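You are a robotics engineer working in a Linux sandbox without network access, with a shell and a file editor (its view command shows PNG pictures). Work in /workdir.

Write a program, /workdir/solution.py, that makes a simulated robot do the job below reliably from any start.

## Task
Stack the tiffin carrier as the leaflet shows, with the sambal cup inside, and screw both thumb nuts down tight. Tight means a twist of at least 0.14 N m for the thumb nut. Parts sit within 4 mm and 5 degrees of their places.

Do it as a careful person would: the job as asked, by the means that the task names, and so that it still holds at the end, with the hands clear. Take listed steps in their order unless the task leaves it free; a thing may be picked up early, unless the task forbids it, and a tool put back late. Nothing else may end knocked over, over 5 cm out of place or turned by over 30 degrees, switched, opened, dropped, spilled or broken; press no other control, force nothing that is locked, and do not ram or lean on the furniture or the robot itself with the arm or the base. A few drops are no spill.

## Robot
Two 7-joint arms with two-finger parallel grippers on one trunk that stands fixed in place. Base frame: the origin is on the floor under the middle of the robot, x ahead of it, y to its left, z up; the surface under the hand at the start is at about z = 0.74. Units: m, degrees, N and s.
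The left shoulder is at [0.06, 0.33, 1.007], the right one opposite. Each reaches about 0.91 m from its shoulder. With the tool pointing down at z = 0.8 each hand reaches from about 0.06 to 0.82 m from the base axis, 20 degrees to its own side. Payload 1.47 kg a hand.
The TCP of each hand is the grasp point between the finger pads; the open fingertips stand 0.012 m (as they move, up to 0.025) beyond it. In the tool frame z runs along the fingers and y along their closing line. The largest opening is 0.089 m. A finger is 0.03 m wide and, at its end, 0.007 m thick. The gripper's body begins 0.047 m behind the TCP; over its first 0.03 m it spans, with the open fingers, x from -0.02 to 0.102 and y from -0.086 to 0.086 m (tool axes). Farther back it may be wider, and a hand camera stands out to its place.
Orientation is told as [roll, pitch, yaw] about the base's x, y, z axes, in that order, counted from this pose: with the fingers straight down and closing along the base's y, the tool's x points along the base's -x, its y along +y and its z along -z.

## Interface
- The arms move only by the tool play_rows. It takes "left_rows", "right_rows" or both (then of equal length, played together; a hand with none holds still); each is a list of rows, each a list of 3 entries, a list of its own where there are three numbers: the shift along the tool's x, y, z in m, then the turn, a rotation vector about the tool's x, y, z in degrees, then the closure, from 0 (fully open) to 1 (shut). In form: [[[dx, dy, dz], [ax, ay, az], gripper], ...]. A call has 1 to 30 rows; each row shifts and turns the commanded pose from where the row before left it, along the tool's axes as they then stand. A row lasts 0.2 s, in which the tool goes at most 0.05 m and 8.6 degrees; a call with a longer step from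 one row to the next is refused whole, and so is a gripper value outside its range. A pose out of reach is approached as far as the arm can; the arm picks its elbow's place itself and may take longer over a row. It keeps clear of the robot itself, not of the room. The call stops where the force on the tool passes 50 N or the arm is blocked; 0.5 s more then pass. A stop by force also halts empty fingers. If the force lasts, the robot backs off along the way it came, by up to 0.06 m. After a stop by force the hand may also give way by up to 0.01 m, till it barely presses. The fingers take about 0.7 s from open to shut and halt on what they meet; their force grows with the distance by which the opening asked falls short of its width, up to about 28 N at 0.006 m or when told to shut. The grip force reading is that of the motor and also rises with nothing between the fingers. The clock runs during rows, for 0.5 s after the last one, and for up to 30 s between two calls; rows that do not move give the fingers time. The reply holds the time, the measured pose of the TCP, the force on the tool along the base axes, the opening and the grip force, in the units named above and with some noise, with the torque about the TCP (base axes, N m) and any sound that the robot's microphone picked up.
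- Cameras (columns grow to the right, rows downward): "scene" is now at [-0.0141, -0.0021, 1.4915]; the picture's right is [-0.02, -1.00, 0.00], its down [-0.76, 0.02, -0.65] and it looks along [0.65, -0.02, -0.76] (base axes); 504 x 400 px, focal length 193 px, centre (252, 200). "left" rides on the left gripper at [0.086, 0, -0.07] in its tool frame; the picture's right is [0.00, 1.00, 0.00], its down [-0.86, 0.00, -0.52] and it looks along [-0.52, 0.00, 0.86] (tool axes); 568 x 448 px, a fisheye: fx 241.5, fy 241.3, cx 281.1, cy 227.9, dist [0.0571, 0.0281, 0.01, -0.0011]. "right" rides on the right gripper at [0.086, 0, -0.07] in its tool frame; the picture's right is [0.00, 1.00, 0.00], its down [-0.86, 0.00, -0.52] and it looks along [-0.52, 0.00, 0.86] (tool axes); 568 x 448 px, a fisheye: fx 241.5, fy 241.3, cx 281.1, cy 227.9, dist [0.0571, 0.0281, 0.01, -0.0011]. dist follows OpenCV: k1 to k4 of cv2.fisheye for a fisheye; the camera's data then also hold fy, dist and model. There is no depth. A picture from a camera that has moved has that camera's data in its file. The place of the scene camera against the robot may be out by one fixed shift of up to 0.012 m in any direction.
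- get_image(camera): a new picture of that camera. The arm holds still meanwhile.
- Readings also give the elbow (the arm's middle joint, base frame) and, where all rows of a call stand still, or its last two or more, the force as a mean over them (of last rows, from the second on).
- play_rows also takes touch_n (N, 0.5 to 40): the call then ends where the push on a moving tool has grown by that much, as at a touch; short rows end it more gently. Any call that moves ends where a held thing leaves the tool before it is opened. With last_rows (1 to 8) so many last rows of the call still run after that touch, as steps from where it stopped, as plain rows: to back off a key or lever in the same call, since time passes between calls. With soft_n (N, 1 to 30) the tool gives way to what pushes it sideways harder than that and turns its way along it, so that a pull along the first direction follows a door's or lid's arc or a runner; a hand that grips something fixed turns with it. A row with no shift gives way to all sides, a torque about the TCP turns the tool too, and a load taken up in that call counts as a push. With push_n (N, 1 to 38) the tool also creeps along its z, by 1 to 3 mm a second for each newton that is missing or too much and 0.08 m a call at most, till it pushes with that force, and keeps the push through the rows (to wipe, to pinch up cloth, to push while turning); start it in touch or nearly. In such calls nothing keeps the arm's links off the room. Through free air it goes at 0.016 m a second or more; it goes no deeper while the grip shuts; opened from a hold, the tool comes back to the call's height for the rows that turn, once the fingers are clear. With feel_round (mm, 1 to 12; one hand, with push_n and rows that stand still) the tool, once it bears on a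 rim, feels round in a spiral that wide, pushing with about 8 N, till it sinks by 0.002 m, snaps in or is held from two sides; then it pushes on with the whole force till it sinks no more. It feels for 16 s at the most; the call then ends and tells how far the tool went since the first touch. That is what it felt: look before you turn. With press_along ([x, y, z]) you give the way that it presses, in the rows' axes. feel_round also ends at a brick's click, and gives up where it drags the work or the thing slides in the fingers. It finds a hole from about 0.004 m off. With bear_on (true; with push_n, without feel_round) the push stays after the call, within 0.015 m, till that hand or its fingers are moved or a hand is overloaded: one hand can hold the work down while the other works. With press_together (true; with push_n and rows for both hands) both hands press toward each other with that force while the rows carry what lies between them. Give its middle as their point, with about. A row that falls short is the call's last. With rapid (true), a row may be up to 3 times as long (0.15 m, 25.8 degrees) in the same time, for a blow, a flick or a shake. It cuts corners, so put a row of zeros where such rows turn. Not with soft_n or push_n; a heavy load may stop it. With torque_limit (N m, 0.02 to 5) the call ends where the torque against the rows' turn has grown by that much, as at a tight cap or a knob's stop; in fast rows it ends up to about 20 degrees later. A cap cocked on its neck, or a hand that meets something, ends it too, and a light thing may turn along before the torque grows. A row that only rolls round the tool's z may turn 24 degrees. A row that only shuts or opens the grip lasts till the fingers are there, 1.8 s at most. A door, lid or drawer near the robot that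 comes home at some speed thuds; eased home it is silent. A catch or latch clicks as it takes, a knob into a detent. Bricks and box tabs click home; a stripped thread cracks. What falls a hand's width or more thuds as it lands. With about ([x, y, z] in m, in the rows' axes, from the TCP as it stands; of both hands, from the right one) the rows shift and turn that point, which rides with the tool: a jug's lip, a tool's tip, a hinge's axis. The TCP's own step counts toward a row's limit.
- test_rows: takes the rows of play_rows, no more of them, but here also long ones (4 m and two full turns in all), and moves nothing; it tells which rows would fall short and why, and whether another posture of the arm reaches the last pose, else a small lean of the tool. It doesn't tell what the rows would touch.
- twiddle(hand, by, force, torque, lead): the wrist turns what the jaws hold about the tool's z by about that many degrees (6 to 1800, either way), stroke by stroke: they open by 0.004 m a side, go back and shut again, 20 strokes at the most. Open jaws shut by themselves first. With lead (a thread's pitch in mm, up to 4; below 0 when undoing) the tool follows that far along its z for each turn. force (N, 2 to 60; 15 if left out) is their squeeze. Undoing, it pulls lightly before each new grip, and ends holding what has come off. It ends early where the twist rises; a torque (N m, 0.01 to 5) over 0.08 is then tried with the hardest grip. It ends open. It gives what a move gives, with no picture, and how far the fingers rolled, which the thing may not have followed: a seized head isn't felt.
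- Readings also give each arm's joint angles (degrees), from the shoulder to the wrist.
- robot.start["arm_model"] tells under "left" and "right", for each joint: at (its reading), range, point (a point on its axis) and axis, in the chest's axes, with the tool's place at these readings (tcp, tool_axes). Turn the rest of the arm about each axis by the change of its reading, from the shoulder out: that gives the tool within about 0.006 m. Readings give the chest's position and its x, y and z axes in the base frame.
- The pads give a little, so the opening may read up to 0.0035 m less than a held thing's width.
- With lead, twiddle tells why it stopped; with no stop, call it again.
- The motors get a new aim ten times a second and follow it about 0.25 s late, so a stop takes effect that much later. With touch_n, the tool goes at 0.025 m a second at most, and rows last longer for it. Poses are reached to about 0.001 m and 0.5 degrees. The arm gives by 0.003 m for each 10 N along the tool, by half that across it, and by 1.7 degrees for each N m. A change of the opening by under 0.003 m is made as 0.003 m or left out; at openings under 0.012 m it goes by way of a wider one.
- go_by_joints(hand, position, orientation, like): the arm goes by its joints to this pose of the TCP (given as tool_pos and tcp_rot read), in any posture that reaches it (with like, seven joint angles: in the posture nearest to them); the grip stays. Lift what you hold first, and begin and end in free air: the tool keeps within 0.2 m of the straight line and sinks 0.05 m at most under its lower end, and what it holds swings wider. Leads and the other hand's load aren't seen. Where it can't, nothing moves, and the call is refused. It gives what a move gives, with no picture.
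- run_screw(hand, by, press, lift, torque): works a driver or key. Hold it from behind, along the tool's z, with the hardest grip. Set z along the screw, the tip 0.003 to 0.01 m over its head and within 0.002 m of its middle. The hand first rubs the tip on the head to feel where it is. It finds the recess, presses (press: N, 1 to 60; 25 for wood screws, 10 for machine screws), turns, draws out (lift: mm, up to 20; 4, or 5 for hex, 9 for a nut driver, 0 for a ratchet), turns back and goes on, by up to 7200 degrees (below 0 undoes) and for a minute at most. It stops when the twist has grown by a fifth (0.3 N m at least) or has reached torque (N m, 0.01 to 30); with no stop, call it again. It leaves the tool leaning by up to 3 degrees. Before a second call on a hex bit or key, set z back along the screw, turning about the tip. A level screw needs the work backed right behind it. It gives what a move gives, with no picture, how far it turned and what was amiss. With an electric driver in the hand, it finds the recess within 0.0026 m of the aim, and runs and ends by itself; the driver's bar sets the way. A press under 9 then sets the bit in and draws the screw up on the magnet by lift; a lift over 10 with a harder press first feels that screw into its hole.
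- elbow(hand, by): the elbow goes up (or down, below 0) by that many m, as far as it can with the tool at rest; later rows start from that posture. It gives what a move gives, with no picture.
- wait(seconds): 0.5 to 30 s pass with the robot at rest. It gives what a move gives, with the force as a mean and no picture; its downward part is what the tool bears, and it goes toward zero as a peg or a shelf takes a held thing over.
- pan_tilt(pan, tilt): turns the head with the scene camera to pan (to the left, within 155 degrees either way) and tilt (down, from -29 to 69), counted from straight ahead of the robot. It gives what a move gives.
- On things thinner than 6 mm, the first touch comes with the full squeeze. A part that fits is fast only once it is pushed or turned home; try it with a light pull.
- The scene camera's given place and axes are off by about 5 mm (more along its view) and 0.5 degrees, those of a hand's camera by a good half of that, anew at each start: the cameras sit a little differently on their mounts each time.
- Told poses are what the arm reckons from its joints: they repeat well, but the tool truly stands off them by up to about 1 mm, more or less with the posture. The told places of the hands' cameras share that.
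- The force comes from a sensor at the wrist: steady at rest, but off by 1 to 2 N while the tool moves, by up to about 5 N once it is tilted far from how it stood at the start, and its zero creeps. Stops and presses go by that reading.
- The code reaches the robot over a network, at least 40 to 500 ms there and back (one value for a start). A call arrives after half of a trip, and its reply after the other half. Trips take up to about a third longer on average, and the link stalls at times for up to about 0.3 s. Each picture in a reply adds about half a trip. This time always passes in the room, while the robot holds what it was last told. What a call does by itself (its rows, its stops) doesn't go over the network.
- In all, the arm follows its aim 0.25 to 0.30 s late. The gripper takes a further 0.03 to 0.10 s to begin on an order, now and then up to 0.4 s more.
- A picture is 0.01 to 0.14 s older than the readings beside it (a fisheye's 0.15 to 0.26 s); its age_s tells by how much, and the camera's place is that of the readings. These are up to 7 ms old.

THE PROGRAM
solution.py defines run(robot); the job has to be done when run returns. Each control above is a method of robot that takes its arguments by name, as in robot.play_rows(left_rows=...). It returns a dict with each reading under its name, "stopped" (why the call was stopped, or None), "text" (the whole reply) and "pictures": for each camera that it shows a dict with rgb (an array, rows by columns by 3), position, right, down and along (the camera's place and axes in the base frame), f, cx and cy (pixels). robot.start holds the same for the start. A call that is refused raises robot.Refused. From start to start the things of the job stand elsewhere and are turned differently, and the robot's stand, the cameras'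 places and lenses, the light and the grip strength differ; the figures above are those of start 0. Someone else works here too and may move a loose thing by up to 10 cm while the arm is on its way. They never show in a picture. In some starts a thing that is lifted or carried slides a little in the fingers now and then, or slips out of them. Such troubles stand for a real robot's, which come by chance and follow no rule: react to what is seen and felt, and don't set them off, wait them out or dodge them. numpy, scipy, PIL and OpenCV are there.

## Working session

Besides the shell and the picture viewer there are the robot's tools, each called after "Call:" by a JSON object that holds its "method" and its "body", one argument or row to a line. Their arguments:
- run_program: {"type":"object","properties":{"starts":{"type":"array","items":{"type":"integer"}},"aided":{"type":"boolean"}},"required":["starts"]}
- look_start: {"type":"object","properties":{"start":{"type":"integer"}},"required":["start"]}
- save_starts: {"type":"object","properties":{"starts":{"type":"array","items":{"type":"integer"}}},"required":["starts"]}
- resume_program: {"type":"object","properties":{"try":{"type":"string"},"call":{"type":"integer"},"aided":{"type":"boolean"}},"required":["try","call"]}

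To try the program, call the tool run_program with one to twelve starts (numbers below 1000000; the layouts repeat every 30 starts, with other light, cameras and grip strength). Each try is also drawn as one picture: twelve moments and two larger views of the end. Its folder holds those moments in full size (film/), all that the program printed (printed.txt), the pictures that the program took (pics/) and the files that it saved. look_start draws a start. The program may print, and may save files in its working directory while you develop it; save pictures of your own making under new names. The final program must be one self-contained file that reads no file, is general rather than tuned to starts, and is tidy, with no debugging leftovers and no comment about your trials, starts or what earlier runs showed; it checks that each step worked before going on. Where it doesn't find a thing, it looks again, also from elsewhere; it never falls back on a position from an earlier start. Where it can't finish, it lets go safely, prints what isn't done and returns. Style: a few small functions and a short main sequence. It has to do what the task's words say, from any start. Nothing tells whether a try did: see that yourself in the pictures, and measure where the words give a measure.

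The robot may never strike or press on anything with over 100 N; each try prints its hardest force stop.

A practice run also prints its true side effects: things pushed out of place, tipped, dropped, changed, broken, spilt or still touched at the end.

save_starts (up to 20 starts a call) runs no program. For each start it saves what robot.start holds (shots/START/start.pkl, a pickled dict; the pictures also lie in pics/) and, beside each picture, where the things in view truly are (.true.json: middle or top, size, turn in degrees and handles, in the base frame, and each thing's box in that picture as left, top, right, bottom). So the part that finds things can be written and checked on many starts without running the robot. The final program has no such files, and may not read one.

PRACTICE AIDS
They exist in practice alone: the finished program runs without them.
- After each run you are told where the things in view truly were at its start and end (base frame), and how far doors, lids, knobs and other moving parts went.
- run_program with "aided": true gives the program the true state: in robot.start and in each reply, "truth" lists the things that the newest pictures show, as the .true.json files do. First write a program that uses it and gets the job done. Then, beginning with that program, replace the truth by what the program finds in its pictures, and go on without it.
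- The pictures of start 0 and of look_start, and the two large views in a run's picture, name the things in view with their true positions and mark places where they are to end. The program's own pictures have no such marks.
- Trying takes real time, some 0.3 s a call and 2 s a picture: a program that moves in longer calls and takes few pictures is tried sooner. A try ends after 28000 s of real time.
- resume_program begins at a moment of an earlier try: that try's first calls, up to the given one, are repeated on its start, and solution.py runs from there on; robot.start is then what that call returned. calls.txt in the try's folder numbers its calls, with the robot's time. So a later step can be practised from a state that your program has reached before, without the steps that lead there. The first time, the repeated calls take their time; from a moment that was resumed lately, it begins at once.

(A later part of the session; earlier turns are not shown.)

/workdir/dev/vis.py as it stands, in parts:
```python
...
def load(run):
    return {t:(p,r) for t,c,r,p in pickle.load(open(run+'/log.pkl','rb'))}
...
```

View /workdir/view/a.png

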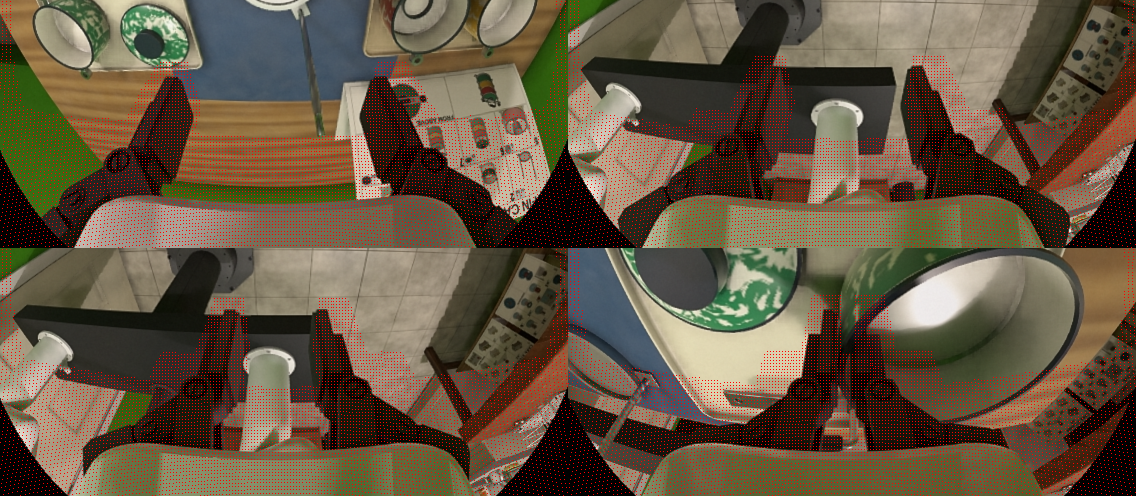

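```bash
cd /workdir; ls; ls src dev runs; cat src/a_geometry.py
```

```text
dev
pics
runs
shots
solution.py
src
start0
view
dev:
base.py
e1.py
e2.py
e3.py
e4.py
kin.py
lib.py
m1.py
m2.py
m3.py
m4.py
montage.py
par1.pkl
par2.pkl
showlog.py
t1.py
vis.py

runs:
003_start0
004_start0
005_start0
006_start0

src:
a_geometry.py
b_vision.py
"""Stack the tiffin carrier as its leaflet shows and screw both thumb nuts tight.

Each part is found by fitting the edges of its shape to the hand cameras' pictures.
It is measured again in the fingers and then lowered on to its place by touch.
Lengths are in m, angles in degrees, and poses are 4 x 4 matrices in the base frame.
"""
import cv2
import numpy as np
from scipy import fft, ndimage
from scipy.spatial.transform import Rotation

TABLE = 0.740
ROD_X = 0.078
ROD_TOP = 0.2135
FULL_OPENING = 0.0887


# ---------------------------------------------------------------- poses

def shift(x=0.0, y=0.0, z=0.0):
    pose = np.eye(4)
    pose[:3, 3] = x, y, z
    return pose


def spin(x=0.0, y=0.0, z=0.0):
    pose = np.eye(4)
    pose[:3, :3] = Rotation.from_rotvec([x, y, z], degrees=True).as_matrix()
    return pose


def nudge(step):
    """The pose of a shift (three numbers) and a rotation vector (three more)."""
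    return shift(*step[:3]) @ spin(*step[3:])


def step_between(a, b):
    """The shift and rotation vector, in a's axes, that lead from a to b."""
    rel = np.linalg.inv(a) @ b
    return np.r_[rel[:3, 3], Rotation.from_matrix(rel[:3, :3]).as_rotvec(degrees=True)]


def carry(pose, points):
    return points @ pose[:3, :3].T + pose[:3, 3]


def heading(pose):
    return np.degrees(np.arctan2(-pose[0, 1], pose[1, 1]))


def tilt(pose):
    return np.degrees(np.arccos(min(1.0, abs(pose[2, 2]))))


def apart(a, b):
    return np.hypot(*(a[:2, 3] - b[:2, 3]))


def wrap(angle, period=360.0):
    return (angle + period / 2) % period - period / 2


DOWN = spin(y=180)


# ---------------------------------------------------------------- shapes
# An edge is a row of short strokes (n x 2 x 3). A shape gives two lists of edges for an eye
# in its own axes: those with a dark side, which lies to their left, and those of any contrast.

def circle(radius, z, x=0.0):
    count = int(np.clip(2 * np.pi * radius / 0.002, 16, 90))
    angle = np.linspace(0, 2 * np.pi, count, endpoint=False)[:, None] + [-0.01, 0.01]
    return np.stack([x + radius * np.cos(angle), radius * np.sin(angle), z + 0 * angle], -1)


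def line(a, b, spacing=0.003):
    a, b = np.array(a), np.array(b)
    count = max(2, round(np.linalg.norm(b - a) / spacing))
    along = (np.arange(count)[:, None] + [0.45, 0.55]) / count
    return a + along[..., None] * (b - a)


def outline(radius, near_z, far_z, eye):
    """A circle whose side towards the eye lies at another height than the rest."""
    edge = circle(radius, far_z)
    middle = edge.mean(1)[:, :2]
    edge[((eye[:2] - middle) * middle).sum(1) > 0, :, 2] = near_z
    return edge


def flanks(a, b, radius, eye, spacing=0.003):
    """The two silhouettes of a round bar."""
    axis = line(a, b, spacing)
    along = np.subtract(b, a) / np.linalg.norm(np.subtract(b, a))
    out = eye - a - np.dot(eye - a, along) * along
    rise = radius / max(np.linalg.norm(out), 1.01 * radius)
    out = out / (np.linalg.norm(out) + 1e-9)
    side = np.cross(along, out) * np.sqrt(1 - rise ** 2)
    return np.concatenate([axis + radius * (rise * out + side), axis[:, ::-1] + radius * (rise * out - side)])


def frame_edges(eye):
    plain = [circle(0.066, 0.011), circle(0.058, 0.011)]
    for s in (1, -1):
        x = s * ROD_X
        plain += [line((s * 0.09, -0.011, 0.0035), (s * 0.09, 0.011, 0.0035)),
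                  flanks((x, 0, 0.02), (x, 0, 0.178), 0.0039, eye, 0.004),
                  flanks((x, 0, 0.194), (x, 0, 0.211), 0.0027, eye, 0.001)]
        plain += [line((s * 0.069, y, 0.0035), (s * 0.089, y, 0.0035)) for y in (0.0115, -0.0115)]
    return [], plain


def tin_edges(eye):
    dark = [outline(0.0624, 0.0558, 0.058, eye), outline(0.0589, 0.058, 0.0554, eye)[:, ::-1]]
    plain = []
    for s in (1, -1):
        ring = circle(0.0098, 0.0536, s * ROD_X)
        plain += [ring[abs(ring[:, 0, 0]) > 0.0705], circle(0.0051, 0.0536, s * ROD_X)]
        plain += [line((s * 0.064, y, 0.0536), (s * 0.069, y, 0.0536), 0.002) for y in (0.0052, -0.0052)]
    return dark, plain


def cup_edges(eye):
    return [], [circle(0.026, 0.034), circle(0.0229, 0.034)]


def lid_edges(eye):
    return [outline(0.0623, 0.007, 0.0095, eye), outline(0.0249, 0.020, 0.0317, eye)], []


def handle_edges(eye):
    dark = [flanks((-0.025, 0, 0.0426), (0.025, 0, 0.0426), 0.0083, eye)]
    plain = []
    for s in (1, -1):
        plain += [circle(0.004, 0.0043, s * ROD_X),
                  line((s * 0.0908, -0.012, 0.0043), (s * 0.0908, 0.012, 0.0043), 0.002),
                  line((-0.09, s * 0.0128, 0.0043), (0.09, s * 0.0128, 0.0043)),
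                  flanks((s * 0.036, 0, 0.012), (s * 0.036, 0, 0.032), 0.0039, eye)]
    return dark, plain


def nut_edges(eye):
    return [outline(0.0138, 0.0, 0.016, eye), circle(0.0031, 0.016),
            flanks((0, 0, 0.002), (0, 0, 0.014), 0.0138, eye, 0.002)], []


def box(low, high):
    """A convex solid, as planes (normal, offset) that are negative inside."""
    return np.c_[np.r_[np.eye(3), -np.eye(3)], np.r_[np.negative(high), low]]


def drum(radius, low, high, x=0.0):
    angle = np.linspace(0, 2 * np.pi, 24, endpoint=False)
    wall = np.c_[np.cos(angle), np.sin(angle), 0 * angle, -radius - x * np.cos(angle)]
    return np.r_[wall, [[0, 0, 1, -high], [0, 0, -1, low]]]


def fingertips(opening):
    """How far the fingertips stand beyond the TCP."""
    return 0.025 - 0.013 * (opening / FULL_OPENING) ** 2


def gripper_solids(opening):
    tip, half = fingertips(opening), opening / 2
    solids = [box((-0.04, -0.1, -0.15), (0.04, 0.1, -0.040))]
    for mirror in ([1, 1, 1, 1], [1, -1, 1, 1]):
        solids += [box((-0.017, half, tip - 0.045), (0.017, half + 0.015, tip + 0.002)) * mirror,
                   box((-0.019, half - 0.003, -0.06), (0.019, half + 0.028, tip - 0.036)) * mirror,
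                   box((-0.019, half - 0.02, -0.06), (0.019, half + 0.06, tip - 0.052)) * mirror]
    return solids


class Shape:
    def __init__(self, edges, solids, radius, height, is_round):
        self.edge_lists, self.solids = edges, solids
        self.radius, self.height, self.is_round = radius, height, is_round

    def edges(self, eye):
        """All strokes, and for each whether its left side is dark."""
        dark, plain = self.edge_lists(eye)
        strokes = np.concatenate(dark + plain)
        return strokes, np.arange(len(strokes)) < sum(map(len, dark))


FRAME = Shape(frame_edges, [drum(0.065, 0, 0.010)] + [drum(0.002, 0, 0.212, x) for x in (ROD_X, -ROD_X)],
              0.09, ROD_TOP, False)
TIN = Shape(tin_edges, [drum(0.0615, 0, 0.055)] + [drum(0.0105, 0.041, 0.0533, x) for x in (ROD_X, -ROD_X)],
            0.088, 0.058, False)
CUP = Shape(cup_edges, [drum(0.024, 0, 0.033)], 0.026, 0.034, True)
LID = Shape(lid_edges, [drum(0.061, 0, 0.0065), drum(0.05, 0, 0.014), drum(0.024, 0, 0.031)], 0.0625, 0.032, True)
HANDLE = Shape(handle_edges, [box((-0.092, -0.014, 0), (0.092, 0.014, 0.004)),
                              box((-0.04, -0.0058, 0.0368), (0.04, 0.0058, 0.0484))], 0.091, 0.051, False)
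NUT = Shape(nut_edges, [drum(0.0132, 0.0005, 0.0155)], 0.014, 0.016, True)


class Thing:
    def __init__(self, name, shape, hue=None):
        self.name, self.shape, self.hue = name, shape, hue
        self.pose = None

    def solids(self):
        return [planes @ np.linalg.inv(self.pose) for planes in self.shape.solids]
```

```bash
cd /workdir; cat src/b_vision.py; cat dev/lib.py
```

```text
# ---------------------------------------------------------------- seeing

def sample(image, spots):
    flat = spots.reshape(-1, spots.shape[-2], 2).astype(np.float32)
    return cv2.remap(image, flat, None, cv2.INTER_LINEAR).reshape(spots.shape[:-1] + image.shape[2:])


def grain(image):
    """For each pixel a complex number: twice the angle of its edge's normal, sized 0 to 1 by clearness."""
    across, down = (cv2.Sobel(image, -1, *order) / 8 for order in ((1, 0), (0, 1)))
    doubled = ((across + 1j * down) ** 2).sum(2)
    energy = (across ** 2 + down ** 2).sum(2)
    floor = 4 + 3 * np.percentile(energy[energy > 0], 30) if energy.any() else 1
    return ndimage.gaussian_filter(doubled, 0.8) / (ndimage.gaussian_filter(energy, 0.8) + floor)


class View:
    """A picture of a hand's fisheye camera; mount is the correction of the camera's told place."""

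    def __init__(self, picture, mount, blockers):
        self.picture, self.mount, self.blockers = picture, mount, blockers
        self.told = shift(*picture["position"])
        axes = np.array([picture["right"], picture["down"], picture["along"]]).T
        self.told[:3, :3] = Rotation.from_matrix(axes).as_matrix()
        self.image = cv2.GaussianBlur(picture["rgb"].astype(np.float32), (0, 0), 0.7)
        self.grain = grain(self.image)

    def camera(self):
        return self.told @ nudge(self.mount)

    def project(self, points, camera=None):
        lens = self.picture
        x, y, z = np.moveaxis(carry(np.linalg.inv(self.camera() if camera is None else camera), points), -1, 0)
        radius = np.hypot(x, y) + 1e-12
        angle = np.minimum(np.arctan2(radius, z), 1.6)
        scale = angle * np.polyval([*lens["dist"][::-1], 1], angle ** 2) / radius
        return np.stack([lens["f"] * scale * x + lens["cx"], lens["fy"] * scale * y + lens["cy"]], -1)

    def shows(self, points, solids=()):
        """Which of the points lie in the picture with nothing in front of them."""
        spots, (rows, columns) = self.project(points), self.image.shape[:2]
        off = abs(spots - [columns / 2, rows / 2])
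        seen = (off < [columns / 2 - 5, rows / 2 - 5]).all(-1) & (np.hypot(off[..., 0], off[..., 1]) < 0.48 * columns)
        for planes in [*self.blockers, *solids]:
            here, there = points @ planes[:, :3].T + planes[:, 3], planes @ self.camera()[:, 3]
            crossing = here / np.where(here == there, 1e-12, here - there)
            enters = np.where(here >= there, crossing, 0).max(-1, initial=0)
            leaves = np.where(here < there, crossing, 1).min(-1, initial=1)
            seen &= enters >= leaves
        return seen

    def edges_of(self, shape, pose, solids):
        """The shape's visible strokes, their dark flags, their pixels and their unit normals."""
        strokes, dark = shape.edges((np.linalg.inv(pose) @ self.camera())[:3, 3])
        own = [planes @ np.linalg.inv(pose) for planes in shape.solids]
        seen = self.shows(carry(pose, strokes.mean(1)), own + list(solids))
        ends = self.project(carry(pose, strokes[seen]))
        along = ends[:, 1] - ends[:, 0]
        normals = along[:, ::-1] * [-1, 1] / (np.linalg.norm(along, axis=1)[:, None] + 1e-12)
        return strokes[seen].mean(1), dark[seen], ends.mean(1), normals

    def snap(self, spots, normals, dark, width):
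        """How far along its normal each spot's best edge lies, and how much to trust it."""
        steps = np.arange(-width - 1.5, width + 1.6, 0.5)
        beside = np.arange(-1, 2)[:, None, None, None] * (normals[:, ::-1] * [-1, 1])[:, None]
        profile = sample(self.image, spots[:, None] + steps[:, None] * normals[:, None] + beside).mean(0)
        slope = profile[:, 2:] - profile[:, :-2]
        strength = np.where(dark[:, None], slope.sum(2) / 3 ** 0.5, np.linalg.norm(slope, axis=2))
        before, at, after = strength[:, :-2], strength[:, 1:-1], strength[:, 2:]
        peaks = np.where((at >= before) & (at >= after) & (at > 3), at, 0)
        best = np.arange(len(spots)), np.argmax(np.sqrt(peaks) * np.exp(-(steps[2:-2] / width) ** 2), 1)
        bend = np.minimum(before[best] - 2 * at[best] + after[best], -1e-6)
        offset = steps[2:-2][best[1]] + np.clip((before[best] - after[best]) / bend / 4, -0.25, 0.25)
        return offset, peaks[best] ** 2 / (peaks[best] ** 2 + 80)

    def plan(self, centre, z, cells, cell):
        """The points of a square patch of the level plane z, and the picture's colours there."""
        offsets = (np.arange(cells) - cells // 2) * cell
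        points = np.stack(np.broadcast_arrays(centre[0] + offsets, centre[1] + offsets[:, None], z), -1)
        return points, sample(self.image, self.project(points))


def fit(shape, pose, views, spread, widths=(6, 4, 3, 2, 1.5), solids=(), mount_spread=(0,) * 6):
    """The pose that lays the shape's edges on those of the views. spread says how far it may be out,
    as a step in its own axes. With mount_spread the views' shared mount is corrected too."""
    spread = np.r_[spread, mount_spread].astype(float)
    free, amount = np.flatnonzero(spread), np.zeros(12)
    mount, first_mount = views[0].mount, views[0].mount.copy()
    for width in widths:
        found = []
        for view in views:
            points, dark, spots, normals = view.edges_of(shape, pose @ nudge(amount[:6] * spread[:6]), solids)
            if len(points):
                offset, trust = view.snap(spots, normals, dark, width)
                found.append((view, points, spots + offset[:, None] * normals, normals, trust))
        if not found:
            break

        def misses(values):
            body, camera = pose @ nudge(values[:6]), nudge(first_mount + values[6:])
            return np.concatenate([((view.project(carry(body, points), view.told @ camera) - aims) * normals).sum(1)
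                                   for view, points, aims, normals, _ in found])

        miss = misses(amount * spread)
        slopes = np.stack([misses((amount + 1e-3 * np.eye(12)[i]) * spread) - miss for i in free], 1) / 1e-3
        trust, change = np.concatenate([entry[4] for entry in found]), np.zeros(len(free))
        for _ in range(4):
            weighted = slopes.T * trust / (1 + (3 * (miss + slopes @ change) / width) ** 2) / (width / 1.5) ** 2
            change = -np.linalg.solve(weighted @ slopes + np.eye(len(free)), weighted @ miss + amount[free])
        amount[free] += change
        mount[:] = first_mount + amount[6:] * spread[6:]
    return pose @ nudge(amount[:6] * spread[:6])


def match(shape, pose, views, solids=()):
    """How well the views show the shape at this pose: near 1 for a clear fit, near 0 for none."""
    marks = []
    for view in views:
        _, dark, spots, normals = view.edges_of(shape, pose, solids)
        if len(spots):
            column, row = np.round(spots).astype(int).T
            agree = (view.grain[row, column] * (normals @ [1, -1j]) ** 2).real
            offset, trust = view.snap(spots, normals, dark, 2)
            marks.extend(np.where((abs(offset) < 1.2) & (trust > 0), agree, np.minimum(agree, 0)))
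    return sum(marks) / max(len(marks), 40)


def candidates(shape, view, centre, reach, z, count=5, cell=0.0015):
    """The upright poses at height z, within reach of centre, where the shape's level edges fit best."""
    strokes, _ = shape.edges(np.array([0, 1e-6, 100.0]))
    strokes = strokes[abs(strokes[:, 0, 2] - strokes[:, 1, 2]) < 1e-9]
    heights = np.round(strokes[:, 0, 2] / 0.006)
    cells = fft.next_fast_len(int(2 * (reach + shape.radius) / cell))
    layers = []
    for height in np.unique(heights):
        points, colours = view.plan(centre, z + strokes[heights == height, 0, 2].mean(), cells, cell)
        seen = cv2.resize(view.shows(points[::4, ::4]).astype(np.float32), (cells, cells))
        layers.append((strokes[heights == height] @ [1, 1j, 0] / cell, fft.fft2(grain(colours) * seen)))
    yaws = [0] if shape.is_round else np.arange(0, 180, 3)
    scores = []
    for yaw in yaws:
        spectrum = 0
        for ends, layer in layers:
            ends = ends * np.exp(1j * np.radians(yaw))
            middle, along = np.round(ends.mean(1)), ends[:, 1] - ends[:, 0]
            stencil = np.zeros((cells, cells), np.complex64)
            np.add.at(stencil, (middle.imag.astype(int), middle.real.astype(int)), -(along / abs(along)) ** 2)
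            spectrum = spectrum + layer * fft.fft2(stencil).conj()
        scores.append(fft.ifft2(spectrum).real)
    best = np.max(scores, 0) * (abs(points[..., :2] - centre[:2]).max(-1) < reach)
    tops = np.argwhere((best == ndimage.maximum_filter(best, 15)) & (best > 0.2 * len(strokes)))
    tops = sorted(map(tuple, tops), key=lambda top: -best[top])[:count]
    return [shift(*points[top][:2], z) @ spin(z=yaws[np.argmax([s[top] for s in scores])]) for top in tops]


def colours_on(view, pose, strokes, solids=()):
    points = carry(pose, np.concatenate(strokes)[:, 0])
    points = points[view.shows(points, solids)]
    return sample(view.image, view.project(points)[None])[0] if len(points) else np.zeros((0, 3), np.float32)

import glob,pickle,json,time,sys
exec(open('/workdir/src/a_geometry.py').read()); exec(open('/workdir/src/b_vision.py').read())
np.set_printoptions(precision=4,suppress=True,linewidth=200)
def toolpose(r,h):
    T=shift(*r[h+'_tool_pos']); T[:3,:3]=Rotation.from_euler('xyz',r[h+'_tcp_rot'],degrees=True).as_matrix(); return T@DOWN
def mkview(p,r,h,mount=None):
    T=toolpose(r,h); return View(p,np.zeros(6) if mount is None else mount,[s@np.linalg.inv(T) for s in gripper_solids(r[h+'_opening'])])
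def loadlog(run,mounts=None):
    mounts=mounts or {'left':np.zeros(6),'right':np.zeros(6)}
    return {t:mkview(p,r,c,mounts[c]) for t,c,r,p in pickle.load(open(run+'/log.pkl','rb')) if c!='scene'}
def draw(v,items,size=500,crop=True,solids=(),text=''):
    S=[v.edges_of(s,T,solids) for s,T in items]; uv=np.concatenate([s[2] for s in S]+[np.zeros((0,2))]); dk=np.concatenate([s[1] for s in S]+[np.zeros(0,bool)])
    lo,hi=(np.maximum(uv.min(0)-14,0),np.minimum(uv.max(0)+14,[567,447])) if crop and len(uv) else (np.zeros(2),np.array([567,447.]))
    sc=size/max(hi-lo); A=np.array([[-sc,0,sc*hi[0]],[0,-sc,sc*hi[1]]])
    im=cv2.warpAffine(np.ascontiguousarray(v.picture['rgb'][:,:,::-1]),A,(size,size if crop else int(size*448/568)),flags=cv2.INTER_CUBIC)
    for q,d in zip((hi-uv)*sc,dk): cv2.circle(im,(int(q[0]*16),int(q[1]*16)),13,(0,0,255) if d else (255,0,255),-1,cv2.LINE_AA,4)
    cv2.putText(im,text,(3,14),0,.45,(0,255,255),1,cv2.LINE_AA); return im
def grid(ims,n):
    H=max(i.shape[0] for i in ims); W=max(i.shape[1] for i in ims)
    ims=[cv2.copyMakeBorder(i,0,H-i.shape[0],0,W-i.shape[1],0) for i in ims]
    while len(ims)%n: ims.append(ims[0]*0)
    return np.vstack([np.hstack(ims[i:i+n]) for i in range(0,len(ims),n)])
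```

```bash
cd /workdir; cat dev/base.py; cat dev/t1.py; cat dev/kin.py; cat dev/e4.py
```

```text
import numpy as np, cv2, pickle
from scipy.spatial.transform import Rotation as Rot
R0=np.diag([-1.,1.,-1.])
def rot(roll=0,pitch=0,yaw=0): return Rot.from_euler('xyz',[roll,pitch,yaw],degrees=True).as_matrix()@R0
class Bot:
    def __init__(s,robot):
        s.r=robot; s.last=robot.start; s.grip={'left':0.,'right':0.}; s.log=[]; s.yaw={'left':0,'right':0}
    def pose(s,h): return np.array(s.last[h+'_tool_pos']),rot(*s.last[h+'_tcp_rot'])
    def rows(s,h,p,R,step=0.04,ang=8,start=None):
        p0,Ra=start or s.pose(h)
        rv=Rot.from_matrix(Ra.T@R).as_rotvec(degrees=True); d=np.array(p)-p0
        n=int(max(1,np.ceil(np.linalg.norm(d)/step),np.ceil(np.linalg.norm(rv)/ang)))
        out=[]
        for i in range(n):
            Ri=Ra@Rot.from_rotvec(rv*i/n,degrees=True).as_matrix()
            out.append([list(map(float,Ri.T@d/n)),list(map(float,rv/n)),s.grip[h]])
        return out
    def play(s,h,rows,**k):
        for i in range(0,len(rows),30):
            s.last=s.r.play_rows(**{h+'_rows':rows[i:i+30]},**k)
            if s.last['stopped']: print('STOP',s.last['stopped']); break
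        return s.last
    def move(s,h,p,R,step=0.04,**k):
        return s.play(h,s.rows(h,p,R,step),**k)
    def pic(s,c,tag):
        s.last=s.r.wait(seconds=0.5)
        r=s.r.get_image(camera=c); p=r['pictures'][c]
        s.log.append((tag,c,{k:v for k,v in s.last.items() if k!='pictures'},p)); pickle.dump(s.log,open('log.pkl','wb'))
        return p
    def turn(s,h,p,yaw,pitch=0):
        p0,Ra=s.pose(h); y0=s.yaw[h]; n=int(max(1,np.ceil(abs(yaw-y0)/90)))
        for i in range(1,n+1):
            R=rot(0,0,y0+(yaw-y0)*i/n)@Rot.from_euler('y',pitch*i/n,degrees=True).as_matrix()
            s.move(h,p0+(np.array(p)-p0)*i/n,R)
        s.yaw[h]=yaw
    def show(s,h,tag=''):
        l=s.last; print(tag,l['time'],l[h+'_tool_pos'],l[h+'_tcp_rot'],'F',l[h+'_wrist_force'],'T',l[h+'_wrist_torque'],'o',l[h+'_opening'],l[h+'_gripper_force'],'J',l[h+'_joint angles'],l['stopped'])
    def close(s,h,g):
        s.grip[h]=g; s.play(h,[[[0,0,0],[0,0,0],g]])
    def fine(s,h,p,R,**k):
        s.move(h,p,R,**k); s.last=s.r.wait(seconds=0.5)
        p0,Ra=s.pose(h); d=np.round(np.array(p)-p0,3); rv=np.round(Rot.from_matrix(R@Ra.T).as_rotvec(degrees=True)*2)/2
        if abs(d).max()>0 or abs(rv).max()>0:
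            s.move(h,p0+d,Rot.from_rotvec(rv,degrees=True).as_matrix()@Ra); s.last=s.r.wait(seconds=0.5)
def u(a): return np.array([np.cos(np.radians(a)),np.sin(np.radians(a)),0])
def W(w): return 1-w/0.0887
from lib import *
D=loadlog('runs/004_start0'); D6=loadlog('runs/006_start0')
ims=[]
for v in [D['frame0'],D['g0.3'],D['g0.6'],D6['closed']]:
    pts,_=v.plan([0,0],0,3,1); c=v.camera()
    a,b=np.meshgrid(np.arange(-1.2,1.2,.012),np.arange(-1,1,.012)); t=np.hypot(a,b)+1e-9
    P=carry(c,np.stack([np.sin(t)*a/t,np.sin(t)*b/t,np.cos(t)],-1)); s=v.shows(P); uv=v.project(P)
    im=np.ascontiguousarray(v.picture['rgb'][:,:,::-1])
    for q in uv[~s]:
        if 0<=q[0]<567 and 0<=q[1]<447: im[int(q[1]+.5),int(q[0]+.5)]=(0,0,255)
    ims.append(im[200:])
cv2.imwrite('view/a.png',grid(ims,2))
for names in (['frame0','frame64','frame154','frame244','frame300'],['frame64','frame154','frame244'],['frame0','frame154'],['frame64','frame244'],['frame154','frame244'],['frame64','frame154','frame244','framet154','framet64']):
    vs=[D[k] for k in names]; vs[0].mount[:]=0
    t=time.time(); T=shift(.555,-.073,.74)@spin(z=24)
    T=fit(FRAME,T,vs,[.01,.01,0,0,0,5],(10,8,6,5,4,3,2,1.5,1.5),mount_spread=[.003]*3+[.5]*3)
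    print(len(names),T[:3,3]*1000,heading(T).round(2),vs[0].mount*[1e3,1e3,1e3,1,1,1],match(FRAME,T,vs).round(2),round(time.time()-t,2))
v=D['frame154']
for n,s,c in [('frame',FRAME,(.6,0)),('tin',TIN,(.6,.2)),('lid',LID,(.6,-.3)),('handle',HANDLE,(.6,-.3)),('cup',CUP,(.6,.2)),('nut',NUT,(.6,.2))]:
    t=time.time(); C=candidates(s,v,np.array(c),.2,.742); t=time.time()-t
    print(n,round(t,2))
    for T in C:
        T=fit(s,T,[v],[.005,.005,.002,0,0,0 if s.is_round else 4]); print('   ',T[:3,3],heading(T).round(1),match(s,T,[v]).round(2))
import numpy as np, pickle
from scipy.spatial.transform import Rotation as Rot
def fk(m,q):
    R=np.eye(3); t=np.zeros(3); pts=[]; axs=[]
    for a,p,d in zip(m['axis'],m['point'],np.radians(np.array(q)-m['at'])):
        a=np.array(a); a=a/np.linalg.norm(a); p=np.array(p)
        pts.append(R@p+t); axs.append(R@a)
        Q=Rot.from_rotvec(a*d).as_matrix()
        t=R@(p-Q@p)+t; R=R@Q
    return R@m['tcp']+t, R@np.array(m['tool_axes']).T, np.array(pts), np.array(axs)
if __name__=='__main__':
    np.set_printoptions(precision=4,suppress=True)
    s=pickle.load(open('shots/0/start.pkl','rb'))
    for h in ['left','right']:
        m=s['arm_model'][h]
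        p,R,pts,axs=fk(m,np.zeros(7)); print(h,p,R,pts,axs,sep='\n')
    L=pickle.load(open('runs/003_start0/log.pkl','rb'))
    for tag,c,r,p in L:
        if c=='scene': continue
        P,R,pts,_=fk(s['arm_model'][c],r[c+'_joint angles'])
        from base import rot
        Rt=rot(*r[c+'_tcp_rot']); C=np.array([p['right'],p['down'],p['along']]).T
        print(tag,P+r['chest position']-r[c+'_tool_pos'],r[c+'_elbow'],'cam',Rt.T@(p['position']-r[c+'_tool_pos']),Rot.from_matrix(Rt.T@C).as_rotvec(degrees=True), p['position'])
def run(robot):
    b=Bot(robot); h='right'
    b.turn('left',[0.35,0.35,1.08],90)
    F=np.array([0.553,-0.0764,0]); fa=25.7; Z=np.array([0,0,1.])
    rod=F-0.078*u(fa)
    b.turn(h,rod+Z*1.0,fa-90); b.close(h,W(0.04))
    b.fine(h,rod+Z*0.92,rot(0,0,fa-90)); b.show(h,'at rod')
    b.close(h,1); b.pic(h,'rod'); b.show(h,'closed')
    b.move(h,rod+Z*0.935,rot(0,0,fa-90)); b.pic(h,'rodup'); b.show(h,'up')
    G=np.array([0.50,-0.075,0]); ga=90
    for t in (0.33,0.66,1):
        a=fa+(ga-fa)*t; c=F+(G-F)*t; b.move(h,c-0.078*u(a)+Z*0.935,rot(0,0,a-90))
    b.pic(h,'rodmoved'); b.show(h,'moved')
    b.move(h,G-0.078*u(ga)+Z*0.915,rot(0,0,ga-90),touch_n=3); b.show(h,'down'); print(b.last['text'][:300])
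    b.close(h,W(0.04)); b.show(h,'open'); b.yaw[h]=0
    b.move(h,G-0.078*u(ga)+Z*1.0,rot(0,0,ga-90)); b.close(h,0)
    b.turn(h,G+Z*1.0,-180); b.pic(h,'frame1')
    b.turn(h,G+Z*1.0,-90); b.pic(h,'frame2')
    T=np.array([0.6398,-0.426,0]); ta=4.7
    g=T+0.0605*u(ta+90)
    b.turn(h,g+Z*1.0,ta-180); b.close(h,W(0.03))
    R=rot(0,0,ta-180)
    b.fine(h,g+Z*0.84,R); b.pic(h,'over')
    b.move(h,g+Z*0.797,R,touch_n=4); b.pic(h,'at'); b.show(h,'at tin')
    b.close(h,1); b.pic(h,'closed'); b.show(h,'closed')
    b.move(h,g+Z*0.83,R); b.pic(h,'lift'); b.show(h,'lift')
    b.move(h,g+Z*1.01,R); b.pic(h,'high'); b.show(h,'high')
    b.turn(h,G+[-0.0605,-0.12,1.01],-90); b.pic(h,'near'); b.show(h,'near')
    b.turn(h,G+[-0.0605,0,1.01],-90); b.pic(h,'above'); b.show(h,'above')
    b.fine(h,G+[-0.0605,0,0.972],rot(0,0,-90)); b.pic(h,'above2'); b.show(h,'above2')
    b.turn('left',[0.42,0.12,1.0],30); b.pic('left','watch'); b.pic('scene','scene')
```

```bash
cd /workdir; ls shots/0 shots/0/pics; cat shots/0/pics/000_scene.true.json | head -c 2500; echo; python3 - <<'E'
import json,glob
for s in range(30):
    T={}
    for f in glob.glob(f'shots/{s}/pics/*.true.json'):
        d=json.load(open(f))
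        if isinstance(d,dict): d=d.get('things',d)
        for t in d:
            T[t['name']]=t
    if s==0: print(list(T))
E
```

```text
shots/0:
pics
start.pkl

shots/0/pics:
000_left.json
000_left.png
000_left.true.json
000_right.json
000_right.png
000_right.true.json
000_scene.json
000_scene.png
000_scene.true.json
{"time_s": 0.0, "things": [{"name": "carrier frame", "centre": [0.552, -0.076, 0.847], "size": [0.18, 0.132, 0.213], "yaw": -154.0, "tilt": 0, "foot_top_z": [0.74, 0.953], "box": [252, 170, 280, 229]}, {"name": "green tiffin tin", "centre": [0.639, -0.425, 0.773], "size": [0.176, 0.125, 0.058], "yaw": 5.0, "tilt": 0, "foot_top_z": [0.744, 0.802], "box": [321, 179, 350, 207]}, {"name": "yellow tiffin tin", "centre": [0.594, 0.285, 0.773], "size": [0.176, 0.125, 0.058], "yaw": 2.0, "tilt": 0, "foot_top_z": [0.744, 0.802], "box": [176, 195, 205, 217]}, {"name": "red tiffin tin", "centre": [0.601, 0.135, 0.773], "size": [0.176, 0.125, 0.058], "yaw": 2.0, "tilt": 0, "foot_top_z": [0.744, 0.802], "box": [208, 186, 235, 215]}, {"name": "sambal cup", "centre": [0.478, 0.205, 0.761], "size": [0.052, 0.052, 0.034], "yaw": -178.0, "tilt": 0, "foot_top_z": [0.744, 0.778], "box": [198, 218, 210, 231]}, {"name": "tiffin lid", "centre": [0.666, -0.279, 0.76], "size": [0.125, 0.125, 0.032], "yaw": -176.0, "tilt": 0, "foot_top_z": [0.744, 0.776], "box": [291, 186, 316, 203]}, {"name": "carrying handle", "centre": [0.507, -0.348, 0.769], "size": [0.182, 0.026, 0.051], "yaw": -85.0, "tilt": 0, "foot_top_z": [0.744, 0.794], "box": [305, 212, 345, 224]}, {"name": "thumb nut", "centre": [0.464, 0.29, 0.752], "size": [0.028, 0.028, 0.016], "yaw": -178.0, "tilt": 0, "foot_top_z": [0.744, 0.76], "box": [182, 226, 189, 232]}, {"name": "thumb nut", "centre": [0.471, 0.12, 0.752],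 "size": [0.028, 0.028, 0.016], "yaw": -178.0, "tilt": 0, "foot_top_z": [0.744, 0.76], "box": [220, 224, 227, 230]}, {"name": "beige tray", "centre": [0.563, 0.209, 0.747], "size": [0.3, 0.27, 0.014], "yaw": -88.0, "tilt": 0, "foot_top_z": [0.74, 0.754], "box": [170, 190, 239, 239]}, {"name": "cream tray", "centre": [0.604, -0.36, 0.747], "size": [0.3, 0.27, 0.014], "yaw": -85.0, "tilt": 0, "foot_top_z": [0.74, 0.754], "box": [287, 182, 363, 229]}]}
['carrier frame', 'green tiffin tin', 'yellow tiffin tin', 'red tiffin tin', 'sambal cup', 'tiffin lid', 'carrying handle', 'thumb nut', 'beige tray', 'cream tray']
```

View /workdir/start0/pics/000_scene.png

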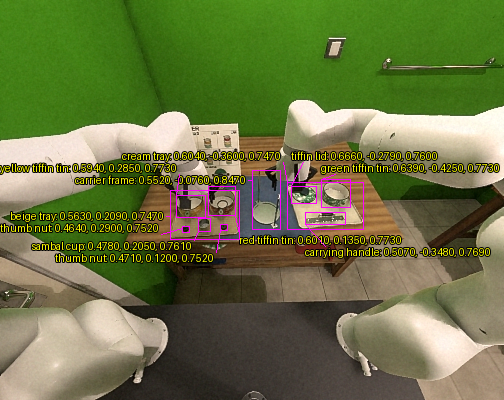

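```bash
cd /workdir; cat > dev/truth.py <<'E'
import json,glob,pickle
def truth(s):
    T={}; 
    for f in sorted(glob.glob(f'/workdir/shots/{s}/pics/*.true.json')):
        for t in json.load(open(f))['things']:
            n=t['name']
            if n=='thumb nut':
                L=T.setdefault('nuts',[])
                if not any(abs(t['centre'][0]-o['centre'][0])+abs(t['centre'][1]-o['centre'][1])<.005 for o in L): L.append(t)
            else: T[n]=t
    return T
if __name__=='__main__':
    for s in range(30):
        T=truth(s); st=pickle.load(open(f'/workdir/shots/{s}/start.pkl','rb'))
        f=lambda n,y=True: ('%4d,%4d'%(T[n]['centre'][0]*1000,T[n]['centre'][1]*1000)+(' %3d'%((T[n]['yaw']+90)%180-90) if y else '')) if n in T else '   ---   '+('    ' if y else '')
        print('%2d'%s,'F',f('carrier frame'),'G',f('green tiffin tin'),'Y',f('yellow tiffin tin'),'R',f('red tiffin tin'),'C',f('sambal cup',0),'L',f('tiffin lid',0),'H',f('carrying handle'),'N',' '.join('%d,%d'%(n['centre'][0]*1000,n['centre'][1]*1000) for n in T.get('nuts',[])),'| bt',f('beige tray'))
E
python3 dev/truth.py
```

```text
 0 F  552, -76  26 G  639,-425   5 Y  594, 285   2 R  601, 135   2 C  478, 205 L  666,-279 H  507,-348 -85 N 464,290 471,120 | bt  563, 209 -88
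 1 F  586, -65  20 G  634,-421   4 Y  605, 286   0 R  605, 136   0 C  485, 212 L  648,-276 H  503,-343 -86 N 475,297 475,127 | bt  570, 212 -90
 2 F  666,  22 -10 G  727,-316   3 Y  708, 386   3 R  717, 236   3 C  592, 304 L  745,-172 H  598,-234 -87 N 577,388 584,185 | bt  677, 309 -87
 3 F  649, -58 -47 G  722,-415  -4 Y  712, 295   1 R  714, 145   1 C  593, 218 L  755,-274 H  602,-320  86 N 582,303 584,133 | bt  678, 219 -89
 4 F  696, -89 -13 G  652,-421  -5 Y  660, 290  -2 R  653, 140  -2 C  537, 220 L  688,-280 H  534,-323  85 N 530,305 523,135 | bt  621, 216  88
 5 F  660, -15 -77 G  695,-366   7 Y  657, 349   1 R  659, 199   1 C  538, 273 L  701,-221 H  560,-295 -83 N 527,358 537,140 | bt  623, 274 -89
 6 F  645,-113  41 G  710,-468   0 Y  715, 245   0 R  715,  95   0 C  595, 170 L  735,-325 H  585,-380 -90 N 555,337 585,85 | bt    ---       
 7 F  634,  -9  59 G  655,-370  -3 Y  665, 345   0 R  665, 195   0 C  545, 270 L  687,-229 H  534,-276  87 N 515,440 535,185 | bt  630, 270 -90
 8 F  720,  84  16 G  739,-281  12 Y  715, 445   0 R  715, 295   0 C  595, 370 L  750,-125 H  601,-180 -90 N 746,538 585,285 | bt    ---       
 9 F  695, -19  84 G  710,-368   0 Y  713, 347  -4 R  704, 197  -4 C  589, 279 L  735,-225 H  585,-280 -90 N 584,365 559,183 | bt  674, 274  86
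10 F  670,  19   0 G  666,-317  -5 Y  649, 384   2 R  654, 234   2 C  531, 305 L  703,-176 H  549,-219  85 N 519,390 524,220 | bt  616, 308 -88
11 F  733,  19  84 G  711,-325   5 Y  702, 392   3 R  710, 242   3 C  586, 310 L  725,-180 H  580,-247 -85 N 703,484 581,225 | bt  671, 315 -87
12 F  612, -63  57 G  663,-421   1 Y  665, 295   0 R  665, 145   0 C  545, 220 L  685,-277 H  529,-375 -79 N 492,389 516,87 | bt  630, 220 -90
13 F  668,  -8 -86 G  710,-363  -3 Y  708, 340   3 R  715, 190   3 C  592, 260 L  743,-222 H  590,-268  87 N 578,344 586,174 | bt  677, 264 -87
14 F  700,-104   3 G  737,-423   2 Y  715, 295   0 R  715, 145   0 C  595, 220 L  757,-280 H  609,-339 -88 N 585,305 585,135 | bt  680, 220 -90
15 F  670, -72   6 G  677,-415  -1 Y  660, 286   2 R  667, 136   2 C  544, 206 L  704,-272 H  553,-325  89 N 572,390 537,121 | bt  629, 210 -88
16 F  599, 100 -77 G  660,-268   0 Y  664, 447  -2 R  659, 297  -2 C  542, 376 L  685,-125 H  535,-180 -90 N 534,461 535,260 | bt  627, 373  88
17 F  651, -27 -25 G  727,-364  -1 Y  710, 341  -5 R  698, 191  -5 C  584, 276 L  755,-222 H  604,-273  89 N 581,361 540,148 | bt  669, 269  85
18 F  601,  79 -26 G  660,-268   0 Y  653, 439   7 R  671, 290   7 C  543, 350 L  685,-125 H  535,-180 -90 N 523,433 543,264 | bt  627, 360 -83
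19 F  595,  15  82 G  610,-318   0 Y  606, 384   1 R  609, 234   1 C  488, 307 L  635,-175 H  485,-230 -90 N 476,392 479,222 | bt  573, 309 -89
20 F  608,  84 -32 G  662,-271   1 Y  675, 448   0 R  674, 298   0 C  555, 373 L  684,-128 H  535,-186 -89 N 545,458 544,288 | bt    ---       
21 F  757, -14 -49 G  760,-368   0 Y  760, 348  -3 R  752, 198  -3 C  636, 279 L  755,-228 H  635,-280 -90 N 630,365 602,148 | bt    ---       
22 F  646,  14 -22 G  667,-320   0 Y  661, 391   5 R  674, 242   5 C  548, 306 L  692,-177 H  542,-232 -90 N 531,390 546,220 | bt  633, 314 -85
23 F  673,  13  -4 G  693,-319   2 Y  664, 383   4 R  673, 233   4 C  549, 300 L  713,-175 H  565,-236 -88 N 533,384 544,215 | bt  634, 306 -86
24 F  634,  68 -82 G  672,-272   0 Y  665, 445   0 R  665, 295   0 C  545, 370 L  697,-129 H  553,-243  87 N 579,539 533,243 | bt  630, 370 -90
25 F  607,  -5 -19 G  660,-368   0 Y  670, 348   2 R  674, 198   2 C  552, 269 L  685,-225 H  535,-280 -90 N 540,354 531,147 | bt  637, 272 -88
26 F  613, -61   0 G  680,-420  10 Y  672, 297  -1 R  668, 147  -1 C  550, 225 L  681,-275 H  542,-354 -80 N 542,310 535,103 | bt  635, 223  89
27 F  621,   3 -90 G  618,-366   3 Y  622, 339   1 R  624, 189   1 C  503, 263 L  635,-222 H  488,-285 -87 N 606,440 498,142 | bt  588, 263 -89
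28 F  560,-117 -80 G  627,-473   2 Y  615, 245   0 R  615,  95   0 C  495, 170 L  646,-329 H  498,-390 -88 N 644,338 498,38 | bt  580, 170 -90
29 F  654,   8 -20 G  660,-368   0 Y  651, 348  -1 R  649, 198  -1 C  530, 275 L  685,-225 H  535,-280 -90 N 521,360 516,169 | bt  615, 274  89
```

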